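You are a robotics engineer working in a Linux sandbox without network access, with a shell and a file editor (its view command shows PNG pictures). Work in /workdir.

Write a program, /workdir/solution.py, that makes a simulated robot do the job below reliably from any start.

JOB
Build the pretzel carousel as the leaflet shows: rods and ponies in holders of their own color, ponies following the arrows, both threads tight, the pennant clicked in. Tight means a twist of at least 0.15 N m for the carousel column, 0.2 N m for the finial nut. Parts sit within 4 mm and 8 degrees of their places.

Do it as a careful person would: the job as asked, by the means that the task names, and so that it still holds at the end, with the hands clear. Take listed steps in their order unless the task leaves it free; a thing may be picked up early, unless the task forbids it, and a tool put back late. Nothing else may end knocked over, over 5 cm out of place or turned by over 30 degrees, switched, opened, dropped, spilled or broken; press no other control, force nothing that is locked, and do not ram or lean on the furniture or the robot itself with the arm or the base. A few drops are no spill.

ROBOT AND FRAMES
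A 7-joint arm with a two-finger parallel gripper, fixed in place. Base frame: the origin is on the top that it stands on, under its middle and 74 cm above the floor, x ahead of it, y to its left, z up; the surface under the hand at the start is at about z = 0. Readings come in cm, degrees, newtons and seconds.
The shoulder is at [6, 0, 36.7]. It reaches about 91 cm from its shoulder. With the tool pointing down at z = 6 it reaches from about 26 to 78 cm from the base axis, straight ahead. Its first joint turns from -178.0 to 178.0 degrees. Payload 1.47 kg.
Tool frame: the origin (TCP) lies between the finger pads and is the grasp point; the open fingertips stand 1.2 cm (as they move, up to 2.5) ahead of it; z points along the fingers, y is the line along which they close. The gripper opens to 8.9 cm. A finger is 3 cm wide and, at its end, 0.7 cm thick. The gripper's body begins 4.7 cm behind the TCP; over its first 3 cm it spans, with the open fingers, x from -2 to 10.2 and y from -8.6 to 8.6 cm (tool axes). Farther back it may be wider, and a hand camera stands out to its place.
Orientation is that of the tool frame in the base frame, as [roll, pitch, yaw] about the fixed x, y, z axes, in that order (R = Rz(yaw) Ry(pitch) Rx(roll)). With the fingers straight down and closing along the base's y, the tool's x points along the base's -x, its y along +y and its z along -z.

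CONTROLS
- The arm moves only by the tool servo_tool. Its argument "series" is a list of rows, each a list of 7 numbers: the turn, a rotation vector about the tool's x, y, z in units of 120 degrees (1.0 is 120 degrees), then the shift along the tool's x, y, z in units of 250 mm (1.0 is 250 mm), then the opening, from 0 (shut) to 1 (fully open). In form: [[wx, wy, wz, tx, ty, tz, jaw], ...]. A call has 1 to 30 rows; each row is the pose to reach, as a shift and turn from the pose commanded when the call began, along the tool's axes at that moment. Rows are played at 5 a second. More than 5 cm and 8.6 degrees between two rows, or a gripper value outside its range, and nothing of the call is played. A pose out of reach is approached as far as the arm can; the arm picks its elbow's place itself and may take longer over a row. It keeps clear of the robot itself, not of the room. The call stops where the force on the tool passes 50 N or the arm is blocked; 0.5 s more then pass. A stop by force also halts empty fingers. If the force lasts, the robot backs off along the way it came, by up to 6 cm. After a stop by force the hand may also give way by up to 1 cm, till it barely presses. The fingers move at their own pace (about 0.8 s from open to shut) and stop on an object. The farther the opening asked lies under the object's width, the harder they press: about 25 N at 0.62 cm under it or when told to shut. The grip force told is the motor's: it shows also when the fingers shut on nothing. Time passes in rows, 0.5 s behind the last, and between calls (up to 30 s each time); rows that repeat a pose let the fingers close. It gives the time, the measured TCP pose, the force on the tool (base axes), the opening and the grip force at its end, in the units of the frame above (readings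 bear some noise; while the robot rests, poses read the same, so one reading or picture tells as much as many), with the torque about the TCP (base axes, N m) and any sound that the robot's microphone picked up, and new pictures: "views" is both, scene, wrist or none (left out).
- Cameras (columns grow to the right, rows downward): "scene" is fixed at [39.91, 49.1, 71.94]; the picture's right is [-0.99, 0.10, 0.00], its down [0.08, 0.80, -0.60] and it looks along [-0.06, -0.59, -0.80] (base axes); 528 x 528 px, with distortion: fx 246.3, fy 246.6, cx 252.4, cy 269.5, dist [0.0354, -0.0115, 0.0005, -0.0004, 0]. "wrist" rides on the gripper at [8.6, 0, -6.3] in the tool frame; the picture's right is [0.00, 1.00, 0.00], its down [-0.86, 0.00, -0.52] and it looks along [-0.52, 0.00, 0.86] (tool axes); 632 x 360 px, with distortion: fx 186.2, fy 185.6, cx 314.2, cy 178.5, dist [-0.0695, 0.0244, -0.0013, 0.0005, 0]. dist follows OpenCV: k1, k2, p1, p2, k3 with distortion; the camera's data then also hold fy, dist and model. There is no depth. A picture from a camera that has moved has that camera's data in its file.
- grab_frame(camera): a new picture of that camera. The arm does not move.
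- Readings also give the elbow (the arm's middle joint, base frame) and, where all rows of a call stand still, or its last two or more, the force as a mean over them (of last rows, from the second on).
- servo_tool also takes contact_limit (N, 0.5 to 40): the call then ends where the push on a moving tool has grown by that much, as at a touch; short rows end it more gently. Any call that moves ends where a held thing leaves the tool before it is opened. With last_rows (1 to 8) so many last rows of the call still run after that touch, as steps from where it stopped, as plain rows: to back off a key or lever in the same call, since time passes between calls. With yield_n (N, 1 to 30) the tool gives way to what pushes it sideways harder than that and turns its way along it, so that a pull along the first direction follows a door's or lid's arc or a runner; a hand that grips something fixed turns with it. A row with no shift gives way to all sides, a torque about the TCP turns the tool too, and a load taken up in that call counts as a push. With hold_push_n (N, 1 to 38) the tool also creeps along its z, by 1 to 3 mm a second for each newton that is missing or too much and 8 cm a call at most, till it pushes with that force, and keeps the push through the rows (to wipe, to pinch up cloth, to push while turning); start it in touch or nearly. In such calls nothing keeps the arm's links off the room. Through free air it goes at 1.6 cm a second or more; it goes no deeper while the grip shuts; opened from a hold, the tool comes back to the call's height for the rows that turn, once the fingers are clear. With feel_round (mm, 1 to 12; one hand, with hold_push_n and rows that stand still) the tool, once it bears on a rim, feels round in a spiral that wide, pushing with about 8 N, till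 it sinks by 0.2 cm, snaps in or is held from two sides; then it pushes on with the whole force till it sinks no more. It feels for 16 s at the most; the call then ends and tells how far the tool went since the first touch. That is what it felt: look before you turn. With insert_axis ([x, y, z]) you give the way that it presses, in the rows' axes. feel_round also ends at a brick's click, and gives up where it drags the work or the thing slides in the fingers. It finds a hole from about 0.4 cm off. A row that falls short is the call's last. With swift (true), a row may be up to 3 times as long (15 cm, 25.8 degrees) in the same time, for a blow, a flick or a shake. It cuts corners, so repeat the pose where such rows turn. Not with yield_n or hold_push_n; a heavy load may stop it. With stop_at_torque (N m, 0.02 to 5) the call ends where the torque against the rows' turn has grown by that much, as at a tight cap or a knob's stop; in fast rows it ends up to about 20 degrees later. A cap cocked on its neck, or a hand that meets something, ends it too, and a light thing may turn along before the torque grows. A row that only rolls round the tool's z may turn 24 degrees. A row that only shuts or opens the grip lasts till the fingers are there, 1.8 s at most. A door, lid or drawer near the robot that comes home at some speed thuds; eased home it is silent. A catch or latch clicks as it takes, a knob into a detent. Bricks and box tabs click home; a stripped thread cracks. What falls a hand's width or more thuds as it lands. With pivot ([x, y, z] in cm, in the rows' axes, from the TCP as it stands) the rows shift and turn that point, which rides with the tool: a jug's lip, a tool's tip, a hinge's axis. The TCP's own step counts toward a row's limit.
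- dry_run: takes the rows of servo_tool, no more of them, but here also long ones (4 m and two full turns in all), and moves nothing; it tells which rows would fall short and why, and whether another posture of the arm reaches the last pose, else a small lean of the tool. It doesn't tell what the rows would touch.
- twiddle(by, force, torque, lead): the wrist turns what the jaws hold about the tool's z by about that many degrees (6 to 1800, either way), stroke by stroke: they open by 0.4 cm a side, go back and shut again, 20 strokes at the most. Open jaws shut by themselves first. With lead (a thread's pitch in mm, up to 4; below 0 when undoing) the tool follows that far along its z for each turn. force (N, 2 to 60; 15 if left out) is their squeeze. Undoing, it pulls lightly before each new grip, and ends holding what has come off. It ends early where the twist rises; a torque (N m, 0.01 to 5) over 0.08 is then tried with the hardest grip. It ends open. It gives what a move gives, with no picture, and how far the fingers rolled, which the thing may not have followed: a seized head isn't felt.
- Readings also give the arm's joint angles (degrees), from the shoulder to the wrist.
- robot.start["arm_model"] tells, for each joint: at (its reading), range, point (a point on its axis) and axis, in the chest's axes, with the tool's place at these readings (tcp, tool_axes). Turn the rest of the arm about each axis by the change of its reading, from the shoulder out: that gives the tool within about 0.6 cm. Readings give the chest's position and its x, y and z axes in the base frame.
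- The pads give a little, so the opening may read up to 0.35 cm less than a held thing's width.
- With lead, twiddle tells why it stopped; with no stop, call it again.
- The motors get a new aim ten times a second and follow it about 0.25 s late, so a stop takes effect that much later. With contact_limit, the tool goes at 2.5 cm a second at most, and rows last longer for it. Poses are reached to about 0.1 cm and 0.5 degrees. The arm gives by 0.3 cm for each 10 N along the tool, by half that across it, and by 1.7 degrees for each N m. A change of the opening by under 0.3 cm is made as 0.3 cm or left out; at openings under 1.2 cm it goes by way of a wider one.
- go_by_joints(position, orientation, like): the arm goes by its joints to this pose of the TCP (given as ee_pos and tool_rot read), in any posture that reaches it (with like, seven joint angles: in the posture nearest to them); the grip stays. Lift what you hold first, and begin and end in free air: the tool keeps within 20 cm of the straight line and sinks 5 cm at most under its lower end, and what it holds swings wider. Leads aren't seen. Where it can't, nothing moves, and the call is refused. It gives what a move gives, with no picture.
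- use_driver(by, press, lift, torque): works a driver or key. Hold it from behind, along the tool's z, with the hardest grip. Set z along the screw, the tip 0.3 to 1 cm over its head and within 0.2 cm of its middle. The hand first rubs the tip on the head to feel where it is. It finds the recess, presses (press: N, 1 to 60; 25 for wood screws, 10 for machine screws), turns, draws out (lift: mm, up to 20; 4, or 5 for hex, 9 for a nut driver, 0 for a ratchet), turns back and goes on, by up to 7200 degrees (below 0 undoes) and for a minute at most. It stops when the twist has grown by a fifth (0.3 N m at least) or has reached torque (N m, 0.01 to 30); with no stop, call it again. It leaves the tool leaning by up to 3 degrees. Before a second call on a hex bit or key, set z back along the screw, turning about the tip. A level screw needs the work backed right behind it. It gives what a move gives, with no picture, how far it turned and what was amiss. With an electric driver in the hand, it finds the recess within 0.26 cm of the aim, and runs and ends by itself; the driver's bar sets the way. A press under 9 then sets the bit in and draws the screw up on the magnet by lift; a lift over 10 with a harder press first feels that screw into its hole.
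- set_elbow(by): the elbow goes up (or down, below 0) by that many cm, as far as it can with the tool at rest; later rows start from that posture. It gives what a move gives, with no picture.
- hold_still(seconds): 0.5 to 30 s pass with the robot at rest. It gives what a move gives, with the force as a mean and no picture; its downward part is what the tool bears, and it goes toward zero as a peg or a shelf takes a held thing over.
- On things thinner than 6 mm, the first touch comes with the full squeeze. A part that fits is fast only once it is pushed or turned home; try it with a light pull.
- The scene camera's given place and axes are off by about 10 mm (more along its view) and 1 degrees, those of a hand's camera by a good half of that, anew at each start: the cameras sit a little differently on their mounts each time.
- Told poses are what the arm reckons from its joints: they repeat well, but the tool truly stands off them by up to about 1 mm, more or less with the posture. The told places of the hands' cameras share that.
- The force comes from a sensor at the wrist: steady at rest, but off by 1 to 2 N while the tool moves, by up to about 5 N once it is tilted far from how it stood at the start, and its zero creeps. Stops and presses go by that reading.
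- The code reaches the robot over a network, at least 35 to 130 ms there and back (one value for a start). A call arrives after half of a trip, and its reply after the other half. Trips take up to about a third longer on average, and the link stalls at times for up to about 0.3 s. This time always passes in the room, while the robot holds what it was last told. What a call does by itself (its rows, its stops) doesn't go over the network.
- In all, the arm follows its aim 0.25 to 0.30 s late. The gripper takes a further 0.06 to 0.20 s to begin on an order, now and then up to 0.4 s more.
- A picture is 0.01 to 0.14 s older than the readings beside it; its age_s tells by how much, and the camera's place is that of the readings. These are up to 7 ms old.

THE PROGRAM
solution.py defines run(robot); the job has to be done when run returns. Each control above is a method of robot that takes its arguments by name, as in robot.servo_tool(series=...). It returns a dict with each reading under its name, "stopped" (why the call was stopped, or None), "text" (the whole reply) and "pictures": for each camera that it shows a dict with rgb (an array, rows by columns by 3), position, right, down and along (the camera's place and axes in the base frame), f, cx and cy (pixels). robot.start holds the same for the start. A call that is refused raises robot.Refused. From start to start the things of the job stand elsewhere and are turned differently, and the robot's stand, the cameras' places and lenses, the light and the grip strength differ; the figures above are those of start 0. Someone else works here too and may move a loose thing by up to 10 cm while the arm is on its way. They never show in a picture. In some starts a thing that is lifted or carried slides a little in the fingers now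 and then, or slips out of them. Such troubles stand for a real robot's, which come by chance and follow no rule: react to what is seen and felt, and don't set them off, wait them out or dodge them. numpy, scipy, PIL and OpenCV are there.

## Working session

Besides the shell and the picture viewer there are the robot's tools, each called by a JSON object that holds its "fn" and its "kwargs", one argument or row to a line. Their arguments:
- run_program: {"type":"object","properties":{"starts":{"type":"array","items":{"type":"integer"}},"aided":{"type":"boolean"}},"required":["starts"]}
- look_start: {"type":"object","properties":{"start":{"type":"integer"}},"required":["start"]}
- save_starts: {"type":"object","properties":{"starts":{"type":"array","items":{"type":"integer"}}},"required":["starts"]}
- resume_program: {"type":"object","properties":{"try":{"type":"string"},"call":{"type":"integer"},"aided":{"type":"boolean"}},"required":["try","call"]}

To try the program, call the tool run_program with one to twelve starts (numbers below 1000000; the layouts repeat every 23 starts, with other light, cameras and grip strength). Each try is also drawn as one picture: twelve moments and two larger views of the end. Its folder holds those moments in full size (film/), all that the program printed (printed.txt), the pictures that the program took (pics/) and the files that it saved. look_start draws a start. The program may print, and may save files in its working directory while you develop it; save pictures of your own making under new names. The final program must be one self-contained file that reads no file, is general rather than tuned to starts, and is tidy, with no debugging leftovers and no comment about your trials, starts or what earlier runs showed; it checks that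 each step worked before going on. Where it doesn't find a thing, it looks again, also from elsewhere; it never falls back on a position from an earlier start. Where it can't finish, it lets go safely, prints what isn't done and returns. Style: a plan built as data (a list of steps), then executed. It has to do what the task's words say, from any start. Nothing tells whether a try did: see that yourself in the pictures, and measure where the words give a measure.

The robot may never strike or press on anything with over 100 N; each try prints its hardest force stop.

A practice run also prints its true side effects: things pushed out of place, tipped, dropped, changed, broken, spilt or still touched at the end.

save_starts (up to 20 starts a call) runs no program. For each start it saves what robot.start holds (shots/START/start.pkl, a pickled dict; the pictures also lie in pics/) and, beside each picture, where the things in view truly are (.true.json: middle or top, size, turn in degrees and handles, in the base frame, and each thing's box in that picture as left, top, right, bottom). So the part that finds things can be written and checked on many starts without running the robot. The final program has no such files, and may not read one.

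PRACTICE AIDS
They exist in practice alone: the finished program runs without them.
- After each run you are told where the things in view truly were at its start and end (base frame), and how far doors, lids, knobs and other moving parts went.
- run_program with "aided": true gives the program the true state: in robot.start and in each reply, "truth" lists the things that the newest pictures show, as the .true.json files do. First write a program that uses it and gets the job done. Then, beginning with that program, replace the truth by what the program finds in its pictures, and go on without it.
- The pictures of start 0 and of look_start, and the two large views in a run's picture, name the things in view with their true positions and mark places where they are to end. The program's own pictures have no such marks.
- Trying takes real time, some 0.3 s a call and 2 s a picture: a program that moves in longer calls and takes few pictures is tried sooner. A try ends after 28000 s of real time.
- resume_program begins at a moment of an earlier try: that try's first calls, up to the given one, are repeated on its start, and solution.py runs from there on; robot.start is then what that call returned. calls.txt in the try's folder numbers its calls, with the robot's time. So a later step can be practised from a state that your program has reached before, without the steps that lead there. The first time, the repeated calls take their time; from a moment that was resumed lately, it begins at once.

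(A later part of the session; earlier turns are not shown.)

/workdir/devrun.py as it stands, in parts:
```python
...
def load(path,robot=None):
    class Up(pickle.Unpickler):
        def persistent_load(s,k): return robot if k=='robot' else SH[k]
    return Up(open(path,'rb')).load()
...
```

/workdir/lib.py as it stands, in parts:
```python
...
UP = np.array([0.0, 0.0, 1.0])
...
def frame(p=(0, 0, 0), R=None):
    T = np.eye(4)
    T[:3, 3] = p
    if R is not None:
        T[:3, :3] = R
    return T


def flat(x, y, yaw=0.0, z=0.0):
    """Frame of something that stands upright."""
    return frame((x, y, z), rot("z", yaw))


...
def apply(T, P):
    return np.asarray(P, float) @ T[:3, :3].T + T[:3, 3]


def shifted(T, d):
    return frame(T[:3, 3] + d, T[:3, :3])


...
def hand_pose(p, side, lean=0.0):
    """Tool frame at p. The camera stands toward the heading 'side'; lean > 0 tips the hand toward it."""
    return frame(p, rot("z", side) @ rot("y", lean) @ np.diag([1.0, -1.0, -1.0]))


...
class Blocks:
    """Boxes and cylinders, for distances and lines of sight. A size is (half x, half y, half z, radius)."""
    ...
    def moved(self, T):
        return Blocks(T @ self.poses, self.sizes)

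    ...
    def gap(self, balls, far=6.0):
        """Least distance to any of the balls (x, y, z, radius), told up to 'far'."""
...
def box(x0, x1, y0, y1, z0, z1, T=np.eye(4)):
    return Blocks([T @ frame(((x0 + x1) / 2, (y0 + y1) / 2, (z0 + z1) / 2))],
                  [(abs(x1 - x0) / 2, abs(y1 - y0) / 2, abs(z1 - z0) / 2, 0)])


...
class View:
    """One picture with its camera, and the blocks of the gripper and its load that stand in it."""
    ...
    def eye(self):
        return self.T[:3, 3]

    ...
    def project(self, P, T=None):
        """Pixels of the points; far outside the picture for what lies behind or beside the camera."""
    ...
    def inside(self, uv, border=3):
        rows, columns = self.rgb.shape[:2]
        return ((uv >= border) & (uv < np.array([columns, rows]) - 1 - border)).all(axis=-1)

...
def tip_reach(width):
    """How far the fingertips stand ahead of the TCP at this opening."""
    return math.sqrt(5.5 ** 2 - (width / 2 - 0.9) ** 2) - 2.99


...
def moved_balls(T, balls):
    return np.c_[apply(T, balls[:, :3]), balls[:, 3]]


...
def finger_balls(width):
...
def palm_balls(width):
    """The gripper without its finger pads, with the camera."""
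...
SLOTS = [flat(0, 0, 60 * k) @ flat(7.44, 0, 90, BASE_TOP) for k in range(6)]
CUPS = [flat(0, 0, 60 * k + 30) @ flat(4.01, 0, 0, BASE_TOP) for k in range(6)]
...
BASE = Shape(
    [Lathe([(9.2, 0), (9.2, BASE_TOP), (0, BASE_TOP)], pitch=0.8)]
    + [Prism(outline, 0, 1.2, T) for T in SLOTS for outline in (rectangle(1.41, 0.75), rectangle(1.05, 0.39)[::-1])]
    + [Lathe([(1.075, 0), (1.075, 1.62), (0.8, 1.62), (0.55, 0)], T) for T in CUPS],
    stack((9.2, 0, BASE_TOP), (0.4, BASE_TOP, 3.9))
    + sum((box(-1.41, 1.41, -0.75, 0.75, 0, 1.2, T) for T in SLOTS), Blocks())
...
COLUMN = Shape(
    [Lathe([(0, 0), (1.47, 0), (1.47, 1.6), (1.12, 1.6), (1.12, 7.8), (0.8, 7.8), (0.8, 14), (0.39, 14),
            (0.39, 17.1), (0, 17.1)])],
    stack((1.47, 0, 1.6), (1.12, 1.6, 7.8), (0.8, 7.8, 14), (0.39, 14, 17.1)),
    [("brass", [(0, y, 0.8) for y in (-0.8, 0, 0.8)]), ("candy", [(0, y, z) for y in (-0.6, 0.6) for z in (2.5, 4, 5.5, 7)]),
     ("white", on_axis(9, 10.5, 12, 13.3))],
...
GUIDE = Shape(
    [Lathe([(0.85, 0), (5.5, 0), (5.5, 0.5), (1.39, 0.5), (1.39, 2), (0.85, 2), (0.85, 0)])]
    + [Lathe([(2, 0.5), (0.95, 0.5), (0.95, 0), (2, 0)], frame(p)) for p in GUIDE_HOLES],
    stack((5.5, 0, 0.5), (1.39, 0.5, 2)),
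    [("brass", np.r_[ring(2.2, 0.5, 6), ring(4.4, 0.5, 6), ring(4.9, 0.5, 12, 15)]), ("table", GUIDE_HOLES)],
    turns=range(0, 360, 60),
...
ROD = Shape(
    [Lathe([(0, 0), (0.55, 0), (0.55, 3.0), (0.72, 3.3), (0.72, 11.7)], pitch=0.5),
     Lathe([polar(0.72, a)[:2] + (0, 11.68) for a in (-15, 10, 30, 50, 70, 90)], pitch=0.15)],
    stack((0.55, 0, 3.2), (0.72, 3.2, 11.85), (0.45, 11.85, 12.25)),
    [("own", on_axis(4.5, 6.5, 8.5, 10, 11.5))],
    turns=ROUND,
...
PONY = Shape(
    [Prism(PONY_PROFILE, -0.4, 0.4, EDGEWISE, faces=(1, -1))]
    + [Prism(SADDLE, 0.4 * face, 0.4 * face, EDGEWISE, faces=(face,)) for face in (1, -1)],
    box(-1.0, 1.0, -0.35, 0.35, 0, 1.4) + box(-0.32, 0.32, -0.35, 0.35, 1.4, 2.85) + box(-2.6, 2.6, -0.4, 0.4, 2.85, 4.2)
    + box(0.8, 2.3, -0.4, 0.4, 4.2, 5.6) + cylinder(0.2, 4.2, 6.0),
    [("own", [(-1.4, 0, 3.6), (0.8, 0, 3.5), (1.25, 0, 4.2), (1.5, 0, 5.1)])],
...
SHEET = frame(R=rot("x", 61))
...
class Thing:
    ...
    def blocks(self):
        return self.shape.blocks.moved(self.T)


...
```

{"fn": "run_program", "kwargs": {
  "starts": [16,4,3,2,5],
  "aided": true
}}

```text
start 16: the program ran to its end; ended at 899 s after 552 calls; force stops 0; side effects: none; picture: runs/035_start16/film.png
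truly, at the start (base frame, cm): carousel base middle [26.6, 14.1, 2.1], turned -86.0 degrees; rod guide middle [32.8, 35.0, 1.0], turned -95.0 degrees; pink pretzel rod middle [23.3, -4.3, 7.4], turned 94.0 degrees; white pretzel rod middle [34.6, -3.5, 7.4], turned 94.0 degrees; pink pretzel rod middle [27.1, -4.0, 7.4], turned 94.0 degrees; white pretzel rod middle [38.4, -3.2, 7.4], turned 94.0 degrees; pink pretzel rod middle [30.8, -3.8, 7.4], turned 94.0 degrees; white pretzel rod middle [42.2, -2.9, 7.4], turned 94.0 degrees; blue pony middle [17.9, -18.0, 4.0], turned -73.0 degrees; yellow pony middle [23.7, -16.3, 4.0], turned -73.0 degrees; purple pony middle [29.4, -14.6, 4.0], turned -73.0 degrees; blue pony middle [20.4, -26.3, 4.0], turned -73.0 degrees; yellow pony middle [26.1, -24.6, 4.0], turned -73.0 degrees; purple pony middle [31.9, -22.9, 4.0], turned -73.0 degrees; striped canopy middle [38.2, 55.5, 2.9], turned 123.0 degrees; carousel column middle [7.1, 43.8, 1.1], turned 89.0 degrees
truly, at the end (base frame, cm): carousel base middle [26.6, 14.1, 2.1], turned -86.0 degrees; rod guide middle [32.8, 35.0, 1.0], turned -95.0 degrees; pink pretzel rod middle [23.3, -4.3, 7.4], turned 94.0 degrees; white pretzel rod middle [34.6, -3.5, 7.4], turned 94.0 degrees; pink pretzel rod middle [27.1, -4.0, 7.4], turned 94.0 degrees; white pretzel rod middle [38.4, -3.2, 7.4], turned 94.0 degrees; pink pretzel rod middle [30.8, -3.8, 7.4], turned 94.0 degrees; white pretzel rod middle [42.2, -2.9, 7.4], turned 94.0 degrees; blue pony middle [17.8, -18.0, 4.0], turned -73.0 degrees; yellow pony middle [23.2, -16.3, 4.0], turned -73.0 degrees; purple pony middle [29.0, -14.6, 4.0], turned -73.0 degrees; blue pony middle [21.6, -24.2, 2.3], turned -58.0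 degrees; yellow pony middle [25.7, -24.5, 4.0], turned -72.0 degrees; purple pony middle [34.3, -20.7, 1.3], turned -79.0 degrees; striped canopy middle [38.2, 55.5, 2.9], turned 123.0 degrees; carousel column middle [7.1, 43.8, 1.1], turned 89.0 degrees

start 4: the program ran to its end; ended at 818 s after 511 calls; force stops 0; side effects: none; picture: runs/035_start4/film.png
truly, at the start (base frame, cm): carousel base middle [35.2, -26.1, 2.1], turned 180.0 degrees; rod guide middle [56.5, -33.5, 1.0], turned -167.0 degrees; pink pretzel rod middle [18.9, -21.5, 7.4], turned 4.0 degrees; white pretzel rod middle [19.7, -32.9, 7.4], turned 4.0 degrees; pink pretzel rod middle [19.1, -25.3, 7.4], turned 4.0 degrees; white pretzel rod middle [20.0, -36.7, 7.4], turned 4.0 degrees; pink pretzel rod middle [19.4, -29.1, 7.4], turned 4.0 degrees; white pretzel rod middle [20.2, -40.5, 7.4], turned 4.0 degrees; blue pony middle [9.3, -20.2, 4.0], turned 178.0 degrees; yellow pony middle [9.1, -26.2, 4.0], turned 178.0 degrees; purple pony middle [8.9, -32.2, 4.0], turned 178.0 degrees; blue pony middle [0.7, -20.0, 4.0], turned 178.0 degrees; yellow pony middle [0.5, -26.0, 4.0], turned 178.0 degrees; purple pony middle [0.3, -32.0, 4.0], turned 178.0 degrees; striped canopy middle [79.6, -41.2, 2.9], turned -129.0 degrees; carousel column middle [74.1, -20.9, 1.1], turned -106.0 degrees
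truly, at the end (base frame, cm): carousel base middle [35.2, -26.1, 2.1], turned 180.0 degrees; rod guide middle [56.5, -33.5, 1.0], turned -167.0 degrees; pink pretzel rod middle [18.9, -21.5, 7.4], turned 4.0 degrees; white pretzel rod middle [19.7, -32.9, 7.4], turned 4.0 degrees; pink pretzel rod middle [19.1, -25.3, 7.4], turned 4.0 degrees; white pretzel rod middle [20.0, -36.7, 7.4], turned 4.0 degrees; pink pretzel rod middle [19.4, -29.1, 7.4], turned 4.0 degrees; white pretzel rod middle [20.2, -40.5, 7.4], turned 4.0 degrees; blue pony middle [9.3, -19.7, 4.0], turned 178.0 degrees; yellow pony middle [14.2, -32.8, 1.5], turned -66.0 degrees; purple pony middle [9.0, -32.1, 4.0], turned 178.0 degrees; blue pony middle [0.8, -19.4, 4.0], turned 179.0 degrees; yellow pony middle [0.6, -25.5, 4.0], turned 178.0 degrees; purple pony middle [0.3, -31.4, 4.0], turned 179.0 degrees; striped canopy middle [79.6, -41.2, 2.9], turned -129.0 degrees; carousel column middle [74.1, -20.9, 1.1], turned -106.0 degrees

start 3: the program ran to its end; ended at 510 s after 328 calls; force stops 0; side effects: none; picture: runs/035_start3/film.png
truly, at the start (base frame, cm): carousel base middle [18.7, -35.5, 2.1], turned 94.0 degrees; rod guide middle [17.3, -52.6, 1.0], turned 88.0 degrees; pink pretzel rod middle [34.5, -18.8, 7.4], turned -86.0 degrees; white pretzel rod middle [23.1, -19.7, 7.4], turned -86.0 degrees; pink pretzel rod middle [30.7, -19.1, 7.4], turned -86.0 degrees; white pretzel rod middle [19.3, -19.9, 7.4], turned -86.0 degrees; pink pretzel rod middle [26.9, -19.4, 7.4], turned -86.0 degrees; white pretzel rod middle [15.6, -20.2, 7.4], turned -86.0 degrees; blue pony middle [29.3, -1.7, 4.0], turned 99.0 degrees; yellow pony middle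 [23.4, -2.7, 4.0], turned 99.0 degrees; purple pony middle [17.5, -3.7, 4.0], turned 99.0 degrees; blue pony middle [27.9, 6.8, 4.0], turned 99.0 degrees; yellow pony middle [22.0, 5.8, 4.0], turned 99.0 degrees; purple pony middle [16.1, 4.8, 4.0], turned 99.0 degrees; striped canopy middle [29.1, -73.4, 2.9], turned -151.0 degrees; carousel column middle [33.7, -43.2, 1.1], turned -177.0 degrees
truly, at the end (base frame, cm): carousel base middle [18.7, -35.5, 2.1], turned 94.0 degrees; rod guide middle [17.3, -52.6, 1.0], turned 88.0 degrees; pink pretzel rod middle [34.5, -18.8, 7.4], turned -86.0 degrees; white pretzel rod middle [23.1, -19.7, 7.4], turned -86.0 degrees; pink pretzel rod middle [30.7, -19.1, 7.4], turned -86.0 degrees; white pretzel rod middle [19.3, -19.9, 7.4], turned -86.0 degrees; pink pretzel rod middle [26.9, -19.4, 7.4], turned -86.0 degrees; white pretzel rod middle [15.6, -20.2, 7.4], turned -86.0 degrees; blue pony middle [38.8, -2.2, 0.4], turned 51.0 degrees; yellow pony middle [23.6, -2.8, 4.0], turned 98.0 degrees; purple pony middle [17.7, -3.7, 4.0], turned 99.0 degrees; blue pony middle [31.6, 6.4, 1.2], turned 115.0 degrees; yellow pony middle [22.2, 5.7, 4.0], turned 99.0 degrees; purple pony middle [16.3, 4.8, 4.0], turned 99.0 degrees; striped canopy middle [29.1, -73.4, 2.9], turned -151.0 degrees; carousel column middle [33.7, -43.2, 1.1], turned -177.0 degrees

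start 2: the program ran to its end; ended at 918 s after 543 calls; force stops 0; side effects: none; picture: runs/035_start2/film.png
truly, at the start (base frame, cm): carousel base middle [25.0, 28.5, 2.1], turned 0.0 degrees; rod guide middle [6.9, 35.1, 1.0], turned 116.0 degrees; pink pretzel rod middle [41.4, 18.6, 7.4], turned -176.0 degrees; white pretzel rod middle [40.5, 30.0, 7.4], turned -176.0 degrees; pink pretzel rod middle [41.1, 22.4, 7.4], turned -176.0 degrees; white pretzel rod middle [40.2, 33.8, 7.4], turned -176.0 degrees; pink pretzel rod middle [40.8, 26.2, 7.4], turned -176.0 degrees; white pretzel rod middle [39.9, 37.6, 7.4], turned -176.0 degrees; blue pony middle [50.9, 27.3, 4.0], turned -9.0 degrees; yellow pony middle [51.8, 33.2, 4.0], turned -9.0 degrees; purple pony middle [52.7, 39.1, 4.0], turned -9.0 degrees; blue pony middle [59.4, 26.0, 4.0], turned -9.0 degrees; yellow pony middle [60.3, 31.9, 4.0], turned -9.0 degrees; purple pony middle [61.2, 37.9, 4.0], turned -9.0 degrees; striped canopy middle [-19.2, 39.5, 2.9], turned -39.0 degrees; carousel column middle [18.4, 40.5, 1.1], turned -2.0 degrees
truly, at the end (base frame, cm): carousel base middle [25.0, 28.5, 2.1], turned 0.0 degrees; rod guide middle [6.9, 35.1, 1.0], turned 116.0 degrees; pink pretzel rod middle [41.4, 18.6, 7.4], turned -176.0 degrees; white pretzel rod middle [40.5, 30.0, 7.4], turned -176.0 degrees; pink pretzel rod middle [41.1, 22.4, 7.4], turned -176.0 degrees; white pretzel rod middle [40.2, 33.8, 7.4], turned -176.0 degrees; pink pretzel rod middle [40.8, 26.2, 7.4], turned -176.0 degrees; white pretzel rod middle [39.9, 37.6, 7.4], turned -176.0 degrees; blue pony middle [51.2, 27.2, 4.0], turned -10.0 degrees; yellow pony middle [51.9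, 30.6, 2.5], turned -5.0 degrees; purple pony middle [51.7, 48.5, 0.4], turned 95.0 degrees; blue pony middle [52.0, 13.8, 0.4], turned -123.0 degrees; yellow pony middle [60.8, 32.0, 4.0], turned -9.0 degrees; purple pony middle [45.3, 35.8, 0.4], turned 46.0 degrees; striped canopy middle [-19.2, 39.5, 2.9], turned -39.0 degrees; carousel column middle [18.4, 40.5, 1.1], turned -2.0 degrees

start 5: the program ran to its end; ended at 915 s after 549 calls; force stops 0; side effects: none; picture: runs/035_start5/film.png
truly, at the start (base frame, cm): carousel base middle [31.0, 34.9, 2.1], turned -82.0 degrees; rod guide middle [31.9, 55.8, 1.0], turned -103.0 degrees; pink pretzel rod middle [21.3, 16.5, 7.4], turned 95.0 degrees; white pretzel rod middle [32.7, 17.5, 7.4], turned 95.0 degrees; pink pretzel rod middle [25.1, 16.8, 7.4], turned 95.0 degrees; white pretzel rod middle [36.5, 17.8, 7.4], turned 95.0 degrees; pink pretzel rod middle [28.9, 17.2, 7.4], turned 95.0 degrees; white pretzel rod middle [40.3, 18.1, 7.4], turned 95.0 degrees; blue pony middle [25.3, 4.6, 4.0], turned -101.0 degrees; yellow pony middle [31.2, 3.5, 4.0], turned -101.0 degrees; purple pony middle [37.1, 2.3, 4.0], turned -101.0 degrees; blue pony middle [23.7, -3.8, 4.0], turned -101.0 degrees; yellow pony middle [29.6, -5.0, 4.0], turned -101.0 degrees; purple pony middle [35.4, -6.1, 4.0], turned -101.0 degrees; striped canopy middle [35.6, 76.8, 2.9], turned -144.0 degrees; carousel column middle [13.1, 37.9, 1.1], turned 40.0 degrees
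truly, at the end (base frame, cm): carousel base middle [31.0, 34.9, 2.1], turned -82.0 degrees; rod guide middle [31.9, 55.8, 1.0], turned -103.0 degrees; pink pretzel rod middle [21.3, 16.5, 7.4], turned 95.0 degrees; white pretzel rod middle [32.7, 17.5, 7.4], turned 95.0 degrees; pink pretzel rod middle [25.1, 16.8, 7.4], turned 95.0 degrees; white pretzel rod middle [36.5, 17.8, 7.4], turned 95.0 degrees; pink pretzel rod middle [28.9, 17.2, 7.4], turned 95.0 degrees; white pretzel rod middle [40.3, 18.1, 7.4], turned 95.0 degrees; blue pony middle [25.0, 4.8, 4.0], turned -103.0 degrees; yellow pony middle [41.1, 9.0, 0.4], turned 36.0 degrees; purple pony middle [40.7, 3.2, 1.0], turned -120.0 degrees; blue pony middle [23.0, -3.6, 4.0], turned -104.0 degrees; yellow pony middle [28.7, -4.9, 4.0], turned -103.0 degrees; purple pony middle [34.6, -6.4, 4.0], turned -103.0 degrees; striped canopy middle [35.6, 76.8, 2.9], turned -144.0 degrees; carousel column middle [13.1, 37.9, 1.1], turned 40.0 degrees
```

```bash
cd /workdir && grep "##R" runs/035_*/log.txt | sed 's/runs.035_start//; s/.log.txt:##R//; s/, /,/g; s/-0.0/0/g' | sort -k2,2 -k3,3; cat runs/035_*/log.txt | grep "^## " | sort | uniq -c
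```

```text
16 G ev 4 [5.16] ('p15',[0,0,0],0,1) ('p16',[-0.1,0.1,-0.7],7,2)
2 G ev 4 [5.14] ('p30',[-0.1,-0.1,0.0],0,0) ('p31',[-0.2,-0.2,-0.7],8,-2)
16 G ok 4 [5.16] ('p65',[0,0,0.0],0,1) ('p66',[0,0,0],0,1)
2 G ok 4 [5.14] ('p60',[-0.1,0.1,0.0],0,1) ('p61',[0.1,0.1,0.6],0,1)
4 G ok 4 [5.16] ('p31',[-0.1,0.0,0],0,2) ('p32',[0,0.0,0.0],0,1)
4 G ok 4 [5.16] ('p73',[-0.1,0,0],0,0) ('p74',[0,0.0,0.6],0,0)
5 G ok 4 [5.16] ('p44',[-0.1,0.0,-0.1],0,1) ('p45',[0.0,0.0,-0.1],0,0)
5 G ok 4 [5.16] ('p84',[-0.1,0.0,0.0],0,1) ('p85',[0.1,0.1,0.7],0,1)
5 H DROP 0 [5.16,5.13,4.81] ('p59',[0,-0.1,0],0,0)
5 H ev 4 [5.16] ('p29',[-0.1,0.0,0.0],0,1) ('p30',[-0.1,0.1,-0.2],7,2)
16 H ok 4 [5.16] ('p52',[0,0.0,0],0,0) ('p53',[0,0,0.3],0,0)
16 H ok 4 [5.16] ('p87',[-0.1,0.0,0],0,0) ('p88',[-0.1,0.0,0],0,0)
2 H ok 4 [5.14] ('p15',[0,0,0],0,0) ('p16',[0,0,0],0,0)
2 H ok 4 [5.14] ('p70',[0,-0.1,-0.1],0,0) ('p71',[0,-0.1,0],0,0)
4 H ok 4 [5.16] ('p39',[-0.2,0.0,0],0,2) ('p40',[-0.1,0.0,0.0],0,1)
2 I DROP 3 [5.25,4.77] ('p67',[0,-0.1,0.0],0,-1)
4 I DROP 3 [5.24,5.2,4.88] ('p63',[0,0,0],0,1)
4 I ev 4 [5.2,5.16] ('p47',[-0.1,0.0,0.0],1,1) ('p48',[-0.1,0,0.0],4,1)
16 I ok 4 [5.23] ('p38',[0.0,0,0.0],1,1) ('p39',[0.1,0.0,0.0],1,1)
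2 I ok 4 [5.22] ('p36',[0.0,-0.1,0],0,-1) ('p37',[0,0,0],0,-1)
3 I ok 4 [5.21] ('p19',[0.1,0,0],2,0) ('p20',[0,0,0.1],2,0)
3 I ok 4 [5.21] ('p48',[0.0,0,0.1],2,0) ('p49',[0.0,-0.1,0.1],3,0)
5 I ok 4 [5.24] ('p15',[0,0.1,0],0,1) ('p16',[0,0,0],0,1)
5 I ok 4 [5.24] ('p91',[0,0.0,0.0],1,1) ('p92',[0,0.0,0.0],1,1)
2 K DROP 2 [5.25,4.74] ('p50',[0.0,0.1,0],1,0)
16 K ok 4 [5.23] ('p80',[0.0,-0.1,0.0],1,1) ('p81',[0.0,0,0.1],1,1)
16 K ok 4 [5.28] ('p30',[0.1,0.0,0.0],1,1) ('p31',[0.1,-0.1,0],1,0)
2 K ok 4 [5.25] ('p53',[0.0,0.0,0.0],2,0) ('p54',[0.0,0.1,0.0],2,0)
3 K ok 4 [5.25] ('p26',[0.1,0,0.0],1,0) ('p27',[0.1,-0.1,0.0],2,0)
4 K ok 4 [5.24] ('p66',[0,0.0,0],1,0) ('p67',[-0.1,0,0.0],1,0)
5 K ok 4 [5.24] ('p62',[0.0,0.0,0.1],2,0) ('p63',[0,0,0.0],2,0)
5 K ok 4 [5.29] ('p37',[0.1,0,0],1,1) ('p38',[0.0,0.1,0],1,1)
16 L DROP 3 [5.16,4.8] ('p62',[0,0.0,0],0,0)
4 L ev 4 [5.16] ('p15',[-0.1,-0.1,0.0],0,1) ('p16',[-0.2,-0.1,-0.3],3,2)
16 L ok 4 [5.16] ('p45',[0,0.0,0],0,0) ('p46',[-0.1,0,0.1],0,0)
2 L ok 4 [5.14] ('p23',[-0.1,-0.1,0.0],0,-1) ('p24',[-0.1,-0.1,0.0],0,-1)
2 L ok 4 [5.22] ('p77',[-0.1,0.1,0.0],8,1) ('p78',[-0.1,0.1,0],8,1)
3 L ok 4 [5.17] ('p41',[0,0,0.0],3,0) ('p42',[0,-0.1,0.1],3,0)
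4 L ok 4 [5.16] ('p55',[-0.1,-0.1,0.0],0,1) ('p56',[-0.1,-0.1,0.0],0,1)
5 L ok 4 [5.16] ('p52',[0,0.0,0.0],0,0) ('p53',[-0.1,0.1,0.0],0,0)
5 L ok 4 [5.16] ('p70',[-0.1,0.0,0.0],0,1) ('p71',[0,0.0,0.1],0,1)
3 M ev 4 [5.17] ('p33',[0,0,0.0],2,-1) ('p34',[-0.1,-0.1,-0.7],10,-2)
4 M ev 4 [5.16,5.12] ('p81',[-0.1,-0.1,0],0,0) ('p82',[0.0,0.0,0.4],2,0)
5 M ev 4 [5.16,5.13] ('p22',[0,0.0,0.0],0,1) ('p23',[0.1,0.1,0.9],3,0)
5 M ev 4 [5.16,5.13] ('p77',[0.0,0,0.1],0,1) ('p78',[0.0,0.1,0.4],2,1)
16 M ok 4 [5.11] ('p23',[0.0,0.1,0.3],3,1) ('p24',[0.1,0.1,0.8],3,0)
16 M ok 4 [5.16] ('p72',[0,-0.1,-0.1],0,1) ('p73',[0,0,0],0,1)
2 M ok 4 [5.11] ('p85',[0,-0.1,0.0],1,0) ('p86',[-0.1,-0.1,0],1,0)
2 M ok 4 [5.14] ('p43',[-0.1,0,0.0],0,-1) ('p44',[0,0.0,0],0,-1)
3 M ok 4 [5.17] ('p57',[0,0.0,0.0],0,1) ('p58',[0.0,0.0,-0.1],1,1)
4 M ok 4 [5.16] ('p23',[-0.1,-0.1,0],1,1) ('p24',[0,-0.1,0],0,0)
      1 ## G something is in the way
      2 ## G the blue pony is not where it was
      1 ## H drop
      1 ## H the blue pony doesn't go in
      2 ## H the purple pony doesn't go in
      1 ## H the purple pony is not where it was
      2 ## I drop
      1 ## I the blue pony is not where it was
      1 ## K drop
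      1 ## L drop
      1 ## L the fingers don't get round the purple pony
      1 ## L the yellow pony doesn't go in
```

```bash
cd /workdir && python3 - <<'E'
import pickle,cv2,numpy as np
ims=[]
for d,ns in (('035_start2',(60,61)),('035_start2',(30,31)),('035_start5',(22,23)),('035_start5',(37,38))):
  for n in ns:
    p=pickle.load(open('runs/%s/p%03d.pkl'%(d,n),'rb')); im=p['rgb'][185:335,245:385]
    im=(255*(im/255.)**0.7).astype(np.uint8)
    print(p['ee_pos'],[x for x in p['truth'] if 'pony' in x['name'] and x['centre'][2]>10])
    ims.append(cv2.resize(im,None,fx=2.2,fy=2.2,interpolation=cv2.INTER_CUBIC))
cv2.imwrite('v/a.png',np.vstack([np.hstack(ims[:4]),np.hstack(ims[4:])])[:,:,::-1])
E
```

```text
[60.99, 31.87, 18.95] [{'name': 'yellow pony', 'centre': [60.7, 31.9, 17.5], 'size': [5.4, 0.8, 6.0], 'yaw': -10.0, 'tilt': 0, 'foot_top_z': [14.5, 20.5]}]
[61.0, 31.88, 19.0] [{'name': 'yellow pony', 'centre': [60.9, 31.9, 18.1], 'size': [5.4, 0.8, 6.0], 'yaw': -10.0, 'tilt': 0, 'foot_top_z': [15.1, 21.1]}]
[59.72, 25.96, 20.23] [{'name': 'blue pony', 'centre': [59.4, 26.0, 18.8], 'size': [5.4, 0.8, 6.0], 'yaw': -8.0, 'tilt': 0, 'foot_top_z': [15.7, 21.8]}]
[59.74, 25.96, 20.23] [{'name': 'blue pony', 'centre': [59.3, 25.9, 18.1], 'size': [5.4, 0.8, 6.0], 'yaw': -10.0, 'tilt': 8, 'foot_top_z': [14.9, 21.3]}]
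[31.34, 3.43, 19.26] [{'name': 'yellow pony', 'centre': [31.3, 3.5, 18.8], 'size': [5.4, 0.8, 6.0], 'yaw': -101.0, 'tilt': 0, 'foot_top_z': [15.8, 21.8]}]
[31.37, 3.36, 19.26] [{'name': 'yellow pony', 'centre': [31.4, 3.3, 19.7], 'size': [5.4, 0.8, 6.0], 'yaw': -102.0, 'tilt': 3, 'foot_top_z': [16.6, 22.9]}]
[29.32, -4.96, 19.11] [{'name': 'yellow pony', 'centre': [29.2, -5.0, 18.8], 'size': [5.4, 0.8, 6.0], 'yaw': -101.0, 'tilt': 1, 'foot_top_z': [15.8, 21.8]}]
[29.32, -4.96, 19.12] [{'name': 'yellow pony', 'centre': [29.3, -5.0, 18.8], 'size': [5.4, 0.8, 6.0], 'yaw': -101.0, 'tilt': 1, 'foot_top_z': [15.8, 21.8]}]
```

View /workdir/v/a.png

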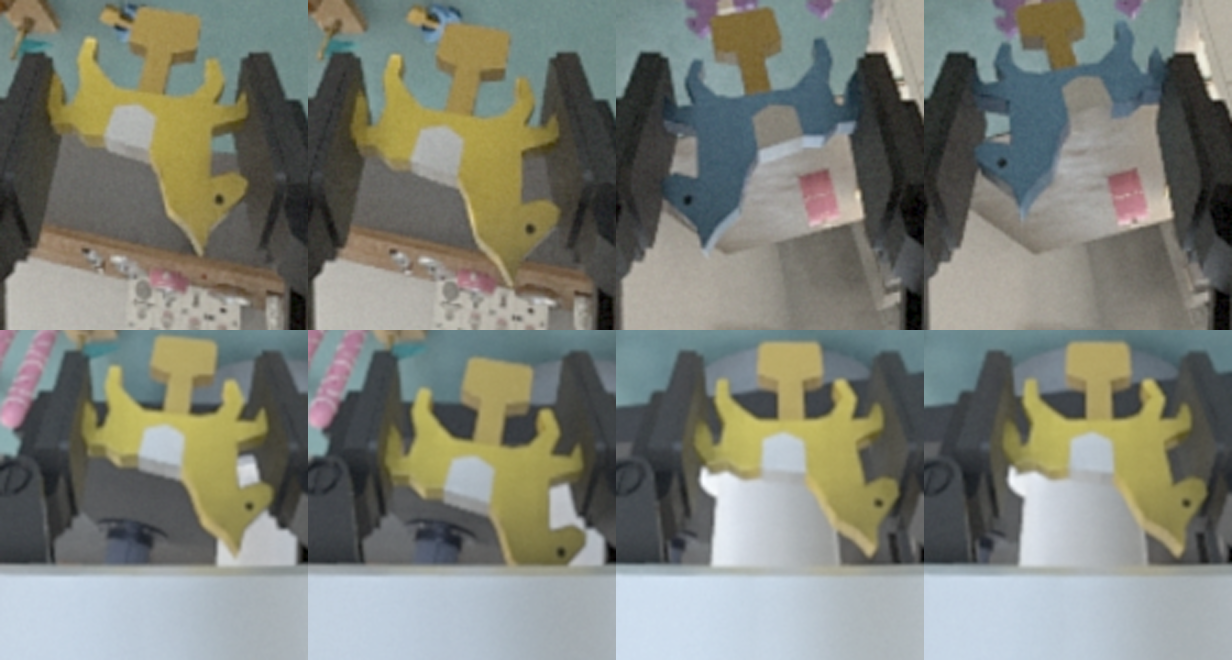

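```bash
cd /workdir && cat src/b_solids.py | sed -n 60,153p; cat src/i_motion.py; grep -n "def hand_pose" -A12 src/*.py
```

```text
        d = np.where(np.abs(d) < 1e-9, 1e-9, d)
        radius = self.sizes[:, 3:]
        half = np.maximum(self.sizes[:, None, :3] + np.c_[radius, radius, 0 * radius][:, None] + grow, 0.01)
        t0, t1 = (-half - o) / d, (half - o) / d
        enter, leave = np.minimum(t0, t1).max(axis=2), np.maximum(t0, t1).min(axis=2)
        a = (d[..., :2] ** 2).sum(axis=2)
        b = (d[..., :2] * o[..., :2]).sum(axis=2)
        root = b * b - a * ((o[..., :2] ** 2).sum(axis=2) - (radius + grow) ** 2)
        reach = np.sqrt(np.maximum(root, 0))
        enter = np.where(radius > 0, np.maximum(enter, (-b - reach) / a), enter)
        leave = np.where(radius > 0, np.minimum(leave, (-b + reach) / a), leave)
        return ((enter < leave) & (enter < 1) & (leave > 0)).any(axis=0)


def box(x0, x1, y0, y1, z0, z1, T=np.eye(4)):
    return Blocks([T @ frame(((x0 + x1) / 2, (y0 + y1) / 2, (z0 + z1) / 2))],
                  [(abs(x1 - x0) / 2, abs(y1 - y0) / 2, abs(z1 - z0) / 2, 0)])


def cylinder(r, z0, z1, T=np.eye(4)):
    return Blocks([T @ frame((0, 0, (z0 + z1) / 2))], [(0, 0, abs(z1 - z0) / 2, r)])


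def rectangle(hx, hy):
    return [(-hx, -hy), (hx, -hy), (hx, hy), (-hx, hy)]


def ring(r, z, count, phase=0.0):
    return np.array([polar(r, phase + 360 * k / count, z) for k in range(count)])


def spaced(a, b, pitch, trim=0.0):
    """Evenly spread points between a and b, away from both ends."""
    a, b = np.asarray(a, float), np.asarray(b, float)
    length = norm(b - a)
    n = max(1, round((length - 2 * trim) / pitch))
    return a + np.outer((trim + (np.arange(n) + 0.5) / n * max(length - 2 * trim, 0)) / max(length, 2 * trim), b - a)


class Lathe:
    """A turned shape. Its profile (r, z) runs with the material on its left, so from the bottom up on the outside."""

    def __init__(self, profile, T=np.eye(4), pitch=0.3):
        self.T, self.pitch = T, pitch
        self.profile = np.array(profile, float)
        d = np.diff(self.profile, axis=0)
        self.normals = np.c_[d[:, 1], -d[:, 0]] / np.linalg.norm(d, axis=1, keepdims=True)

    def outline(self, eye):
        """Rows of (point, tangent, outward direction) where the shape's outline is seen from the eye."""
        rows = [np.zeros((0, 9))]
        for (r, z), n0, n1 in zip(self.profile[1:-1], self.normals[:-1], self.normals[1:]):
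            if n0[0] * n1[1] - n0[1] * n1[0] < 0.05:
                continue
            a = np.linspace(0, 2 * np.pi, max(12, round(2 * np.pi * r / self.pitch)), endpoint=False)
            out = np.c_[np.cos(a), np.sin(a), 0 * a]
            P = r * out + z * UP
            N0, N1 = n0[0] * out + n0[1] * UP, n1[0] * out + n1[1] * UP
            seen = ((eye - P) * N0).sum(axis=1) * ((eye - P) * N1).sum(axis=1) < 0
            rows.append(np.c_[P, np.cross(UP, out), N0 + N1][seen])
        for a, b, n in zip(self.profile[:-1], self.profile[1:], self.normals):
            cosine = (n @ a - n[1] * eye[2]) / max(n[0] * math.hypot(eye[0], eye[1]), 1e-9)
            if n[0] > 0.1 and abs(cosine) < 1 and norm(b - a) > 0.3:
                for sign in (-1, 1):
                    out = polar(1, heading(eye) + sign * math.degrees(math.acos(cosine)))
                    A, B = a[0] * out + a[1] * UP, b[0] * out + b[1] * UP
                    P = spaced(A, B, self.pitch, 0.08)
                    rows.append(np.c_[P, np.tile(np.r_[B - A, n[0] * out + n[1] * UP], (len(P), 1))])
        return np.concatenate(rows)


class Prism:
    """A polygon (counter-clockwise; clockwise for a hole) drawn out from z0 to z1. With z0 == z1 it is paint."""

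    def __init__(self, polygon, z0, z1, T=np.eye(4), pitch=0.3, faces=(1,)):
        self.T = T
        corners = np.c_[np.array(polygon, float), np.zeros(len(polygon))]
        self.paint = z0 == z1
        rows = []
        for a, b in zip(corners, np.roll(corners, -1, axis=0)):
            side = np.cross(b - a, UP) / norm(b - a)
            for face in faces if norm(b - a) > 0.25 else ():
                P = spaced(a, b, pitch, 0.1) + (z1 if face > 0 else z0) * UP
                rows.append(np.c_[P, np.tile(np.r_[b - a, side, face * UP], (len(P), 1))])
        self.rows = np.concatenate(rows)

    def outline(self, eye):
        P, along, side, cap = np.split(self.rows, 4, axis=1)
        sees_side, sees_cap = ((eye - P) * side).sum(axis=1) > 0, ((eye - P) * cap).sum(axis=1) > 0
        if self.paint:
            return np.c_[P, along, side][sees_cap]
        return np.c_[P, along, side + cap][sees_side != sees_cap]


# ---------------------------------------------------------------- postures and routes

BRANCHES = [(0, 0), (30, 0), (-30, 0), (60, 0), (-60, 0), (85, 0), (-85, 0), (30, 1), (-30, 1), (60, 1), (-60, 1)]
LEAST_SLACK = np.array([8, 8, 8, 3.5, 10, 12, 12])
WRIST_BEND = 145.0
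FOLD_MARGIN = 1.8
ARM_MARGIN = 2.5
TRAVEL_MARGIN = 2.2


def padded(balls, margin):
    return balls + (0, 0, 0, margin)


def hand_balls(width, load=np.zeros((0, 4))):
    return np.r_[finger_balls(width), palm_balls(width), load]


class Motion:
    """Finds postures and routes that keep the arm, and the balls that ride on its tool, off given blocks.
    All margins are scaled by 'caution'."""

    def __init__(self, start):
        self.kin, self.caution = Kinematics(start), 1.0
        self.kin.limits[5, 1] = min(self.kin.limits[5, 1], WRIST_BEND)

    def fold(self, Q):
        """How far the forearm and the wrist are from meeting the upper arm."""
        P, upper, outer = arm_centres(self.kin.links(Q)), ARM_LINKS == 1, ARM_LINKS >= 4
        apart = ARM_BALLS[upper, 3:] + ARM_BALLS[outer, 3] + np.where(ARM_LINKS[outer] == 4, 1.3, 4.3)
        return (np.linalg.norm(P[:, upper, None] - P[:, None, outer], axis=3) - apart).min(axis=(1, 2))

    def within_limits(self, Q):
        return (self.kin.slack(Q) > LEAST_SLACK * self.caution).all(axis=-1) & (self.fold(Q) > FOLD_MARGIN * self.caution)

    def strain(self, Q):
        """Cost of postures: near a limit or a singularity the arm is apt to swing its elbow."""
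        tight = np.maximum(0, 1 - np.c_[self.kin.slack(Q) / LEAST_SLACK, self.fold(Q) / FOLD_MARGIN] / 3).sum(axis=-1)
        return (2.5 * tight + np.abs(Q[..., 2]) / 45 + 1.2 * (np.abs(Q[..., 4]) > 100)
                + 1.5 * np.maximum(0, 1 - np.abs(Q[..., 5]) / 20) + 2 * np.maximum(0, 1 - Q[..., 3] / 40))

    def postures(self, goals):
        """For each goal, its postures as (strain, joints), the easiest first."""
        found = [[] for _ in goals]
        for roll, flip in BRANCHES if len(goals) else ():
            Q, ok = self.kin.solve(goals, roll, flip)
            strain = self.strain(Q)
            for k in np.flatnonzero(ok & self.within_limits(Q)):
                found[k].append((strain[k], Q[k]))
        return [sorted(options, key=first) for options in found]

    def spare(self, q, riders, blocks):
        """Room to spare in one posture; below 0 something is too near."""
        links = self.kin.links(q[None])[0]
        arm = np.c_[arm_centres(links), ARM_BALLS[:, 3]]
        riders = moved_balls(links[6] @ self.kin.tool, riders)
        trunk, outer = arm[ARM_LINKS <= 2], np.r_[arm[ARM_LINKS == 5], riders[::3]]
        own = (np.linalg.norm(trunk[:, None, :3] - outer[:, :3], axis=2) - trunk[:, 3:] - outer[:, 3]).min()
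        own = min(own - 1.0, self.fold(q[None])[0] - 0.5)
        return min(blocks.gap(padded(arm[ARM_LINKS > 0], ARM_MARGIN * max(self.caution, 0.8))), blocks.gap(riders), own)

    def swing(self, a, b):
        """Postures on the way from a to b, close enough to miss nothing between them."""
        n = math.ceil(np.abs(b - a) @ (0.8, 0.8, 0.5, 0.6, 0.35, 0.35, 0.15) / 1.5) + 1
        return np.linspace(a, b, n + 1)

    def route(self, a, b, riders, blocks):
        """Postures to pass on the way from a to b, b included; None where there is no way."""
        riders = padded(riders, TRAVEL_MARGIN - 0.4)
        floors = {0: min(0, self.spare(a, riders, blocks) - 0.2), 1: min(0, self.spare(b, riders, blocks) - 0.2)}
        nodes = np.array([a, b] + self.vias(a, b, riders, blocks))
        cost = np.linalg.norm((nodes[:, None] - nodes) * (1, 1, 0.6, 0.8, 0.6, 0.6, 0.4), axis=2) + 25
        free = set()
        for _ in range(150):
            _, before = dijkstra(cost, indices=1, return_predecessors=True)
            if before[0] < 0:
                return None
            path = [0]
            while path[-1] != 1:
                path.append(before[path[-1]])
            for i, j in zip(path, path[1:]):
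                if (i, j) not in free:
                    Q = self.swing(nodes[i], nodes[j])
                    floor = np.linspace(floors.get(i, 0), floors.get(j, 0), len(Q))
                    order = np.random.default_rng(0).permutation(len(Q))
                    if any(self.spare(Q[k], riders, blocks) < floor[k] for k in order):
                        cost[i, j] = cost[j, i] = np.inf
                        break
                    free.add((i, j))
            else:
                return list(nodes[path[1:]])
        return None

    def vias(self, a, b, riders, blocks):
        """Free postures that a route may use: both ends raised or drawn in, and some scattered between them."""
        seeds, goals = [], []
        for q in (a, b, (a + b) / 2):
            T = self.kin.forward(q)[0]
            out = (T[:3, 3] - self.kin.shoulder) * (1, 1, 0)
            for rise, pull in itertools.product((6, 13, 22, 32), (0, 0.6)):
                seeds.append(q)
                goals.append(shifted(T, rise * UP + pull * (42 / norm(out) - 1) * out))
        Q, ok = self.kin.refine(seeds, np.array(goals), 25)
        Q = Q[ok]
        if len(Q):
            rng = np.random.default_rng(1)
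            mixes = np.where(rng.random((60, 7)) < 0.5, Q[rng.integers(len(Q), size=60)], Q[rng.integers(len(Q), size=60)])
            Q = np.r_[Q, mixes + rng.normal(0, 12, (60, 7))]
        return [q for q in Q[(self.kin.slack(Q) > 3).all(axis=1)] if self.spare(q, riders, blocks) > 0.3]

    def legs(self, a, b):
        """The swing from a to b, cut into legs over which the tool stays near a straight line."""
        P = self.kin.forward(np.linspace(a, b, 9))[:, :3, 3]
        astray = np.linalg.norm(P - np.linspace(P[0], P[-1], 9), axis=1).max()
        if astray < 14 and P[:, 2].min() > min(P[0, 2], P[-1, 2]) - 3:
            return [b]
        return self.legs(a, (a + b) / 2) + self.legs((a + b) / 2, b)

    def along(self, q, poses):
        """Postures that follow poses from q, as far as the arm can without a jump."""
        Q, ok = self.kin.refine(np.tile(q, (len(poses), 1)), np.array(poses), 25)
        ok &= self.within_limits(Q) & (np.abs(np.diff(np.r_[[q], Q], axis=0)).max(axis=1) < 14)
        return Q[:np.argmin(np.r_[ok, False])]


src/a_kin.py:76:def hand_pose(p, side, lean=0.0):
src/a_kin.py-77-    """Tool frame at p. The camera stands toward the heading 'side'; lean > 0 tips the hand toward it."""
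src/a_kin.py-78-    return frame(p, rot("z", side) @ rot("y", lean) @ np.diag([1.0, -1.0, -1.0]))
src/a_kin.py-79-
src/a_kin.py-80-
src/a_kin.py-81-# ---------------------------------------------------------------- kinematics
src/a_kin.py-82-
src/a_kin.py-83-class Kinematics:
src/a_kin.py-84-    """Batched forward and inverse kinematics from the robot's own arm model."""
src/a_kin.py-85-
src/a_kin.py-86-    def __init__(self, start):
src/a_kin.py-87-        model = start["arm_model"]
src/a_kin.py-88-        chest = np.array(start["chest position"], float)
```

```bash
cd /workdir && cat > t_flat.py <<'E'
from dv import *
# clearance of flat grips at a slot; pony frame; both riding directions are mirror images
def around(ponies):
    b=BASE.blocks+COLUMN.blocks.moved(flat(0,0,0,2.6))+GUIDE.blocks.moved(flat(0,0,0,10.4))+box(-50,50,-50,50,-5,0)
    for T in CUPS: b+=ROD.blocks.moved(T)
    for k in ponies: b+=PONY.blocks.moved(SLOTS[k])
    return b
def gaps(tool,op,b,lift=2.0):
    f=np.r_[finger_balls(op),finger_balls(.8)]; p=np.r_[palm_balls(op),palm_balls(.8)]
    return [min(b.gap(moved_balls(shifted(tool,h*UP),x)) for h in (0,lift/2,lift)) for x in (f,p)]
if __name__=='__main__':
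  for name,pt in (('head',(1.5,4.9)),('neck',(1.2,4.2)),('chest',(1.2,3.5)),('rump',(-1.7,3.6))):
    for al in (0.9,1.5):
      s=''
      for lean in (0,15,22,30,38,45,52,60,70):
        sg=1 if pt[0]>0 else -1
        best=[]
        for pon in ((),(1,2,3,4,5)):
          b=around(pon); res=[]
          for side,l in ((0,lean*sg),(180,-lean*sg)):
            for dx in (-.7,0,.7):
              tool=SLOTS[0]@hand_pose((pt[0],0,pt[1]),side,l)@frame((dx,0,al-tip_reach(.8)))
              res.append(min(np.array(gaps(tool,1.6,b))-(0,.2)))
          best.append(max(res))
        s+=' %d:%.1f/%.1f'%(lean,*best)
      print(name,al,s)
E
python3 t_flat.py
```

```text
head 0.9  0:-1.2/-1.2 15:-1.0/-1.0 22:-0.6/-0.6 30:-0.5/-0.5 38:-0.2/-0.2 45:0.0/0.0 52:0.2/-0.0 60:0.3/-0.1 70:0.4/-0.3
head 1.5  0:-1.3/-1.3 15:-1.2/-1.2 22:-0.8/-0.8 30:-0.8/-0.8 38:-0.6/-0.6 45:-0.3/-0.3 52:-0.0/-0.2 60:0.1/-0.2 70:0.2/-0.3
neck 0.9  0:-1.2/-1.2 15:-1.3/-1.3 22:-0.9/-0.9 30:-0.8/-0.8 38:-0.6/-0.6 45:-0.2/-0.2 52:0.1/-0.2 60:0.3/-0.2 70:0.5/-0.7
neck 1.5  0:-1.5/-1.5 15:-1.4/-1.4 22:-1.2/-1.2 30:-1.1/-1.1 38:-1.1/-1.1 45:-0.6/-0.6 52:-0.3/-0.3 60:-0.1/-0.4 70:0.2/-0.6
chest 0.9  0:-1.6/-1.6 15:-1.3/-1.3 22:-1.0/-1.0 30:-1.1/-1.1 38:-0.7/-0.7 45:-0.2/-0.5 52:0.1/-0.3 60:0.1/-0.3 70:0.3/-0.9
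chest 1.5  0:-1.8/-1.8 15:-1.4/-1.4 22:-1.3/-1.3 30:-1.2/-1.2 38:-1.0/-1.0 45:-0.6/-0.6 52:-0.3/-0.7 60:-0.2/-0.6 70:0.1/-0.8
rump 0.9  0:-1.5/-1.5 15:-1.2/-1.2 22:-0.9/-0.9 30:-0.8/-0.8 38:-0.2/-0.7 45:0.2/-0.7 52:0.4/-0.5 60:0.6/-1.0 70:0.6/-1.3
rump 1.5  0:-1.8/-1.8 15:-1.2/-1.2 22:-1.2/-1.2 30:-1.1/-1.1 38:-0.5/-0.8 45:-0.2/-0.6 52:0.1/-0.6 60:0.0/-0.8 70:0.3/-1.2
```

```bash
cd /workdir; grep -h "^## [A-M] " -B6 runs/035_start{2,3,16,4,5}/log.txt | grep -A1 "left the tool\|^## [GI] " | cut -c1-150 | head -40
```

```text
    ['heard: thud', 'stopped in row 2: the held thing left the tool']
## G something is in the way
--
--
    ['heard: thud', 'stopped in row 4: the held thing left the tool']
##R K DROP 2 [5.25, 4.74] ('p50', [0.0, 0.1, -0.0], 1, 0)
--
    ['heard: thud', 'stopped in row 4: the held thing left the tool']
##R I DROP 3 [5.25, 4.77] ('p67', [-0.0, -0.1, 0.0], 0, -1)
## I drop
--
--
    ['stopped in row 7: the held thing left the tool']
## G the blue pony is not where it was
--
--
## G the blue pony is not where it was
--
--
## I the blue pony is not where it was
--
--
    ['heard: thud', 'stopped in row 6: the held thing left the tool']
##R L DROP 3 [5.16, 4.8] ('p62', [-0.0, 0.0, -0.0], 0, 0)
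--
    ['heard: thud', 'stopped in row 4: the held thing left the tool']
##R I DROP 3 [5.24, 5.2, 4.88] ('p63', [-0.0, -0.0, -0.0], 0, 1)
## I drop
--
--
    ['stopped in row 5: the held thing left the tool']
##R H DROP 0 [5.16, 5.13, 4.81] ('p59', [-0.0, -0.1, -0.0], 0, 0)
```

```bash
cd /workdir && python3 - <<'E'
from dv import *
import devrun
best=None
for f in sorted(glob.glob('runs/033_start*/s0[01]*.pkl'))+sorted(glob.glob('runs/033_start*/s1[0-9]*.pkl'))[::3]:
    try: p=pickle.load(open(f.replace('/s0','/p0').replace('/s1','/p1'),'rb'))
    except: continue
    d=f.split('/')[1]
    if best is None or best[0]!=d:
        j=devrun.load(sorted(glob.glob('runs/%s/job*.pkl'%d))[0]); best=(d,j.kit.leaflet.T); 
    v=View(p,np.eye(4),Blocks()); C=apply(best[1]@SHEET,[(-21,30.4,0),(21,30.4,0),(21,0,0),(-21,0,0)]); uv=v.project(C)
    if v.inside(uv).all() and (v.eye-C[0])@(best[1]@SHEET)[:3,2]>15:
        a=cv2.contourArea(uv.astype(np.float32))
        if a>globals().get('A',0): A=a; keep=(p,uv,f)
p,uv,f=keep; print(f,A)
M=cv2.getPerspectiveTransform(uv.astype(np.float32),np.float32([(20,20),(820,20),(820,600),(20,600)]))
cv2.imwrite('v/a.png',cv2.warpPerspective(p['rgb'],M,(840,620),flags=cv2.INTER_CUBIC)[:,:,::-1])
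E
```

```text
runs/033_start2/s137.pkl 41307.23987186188
```

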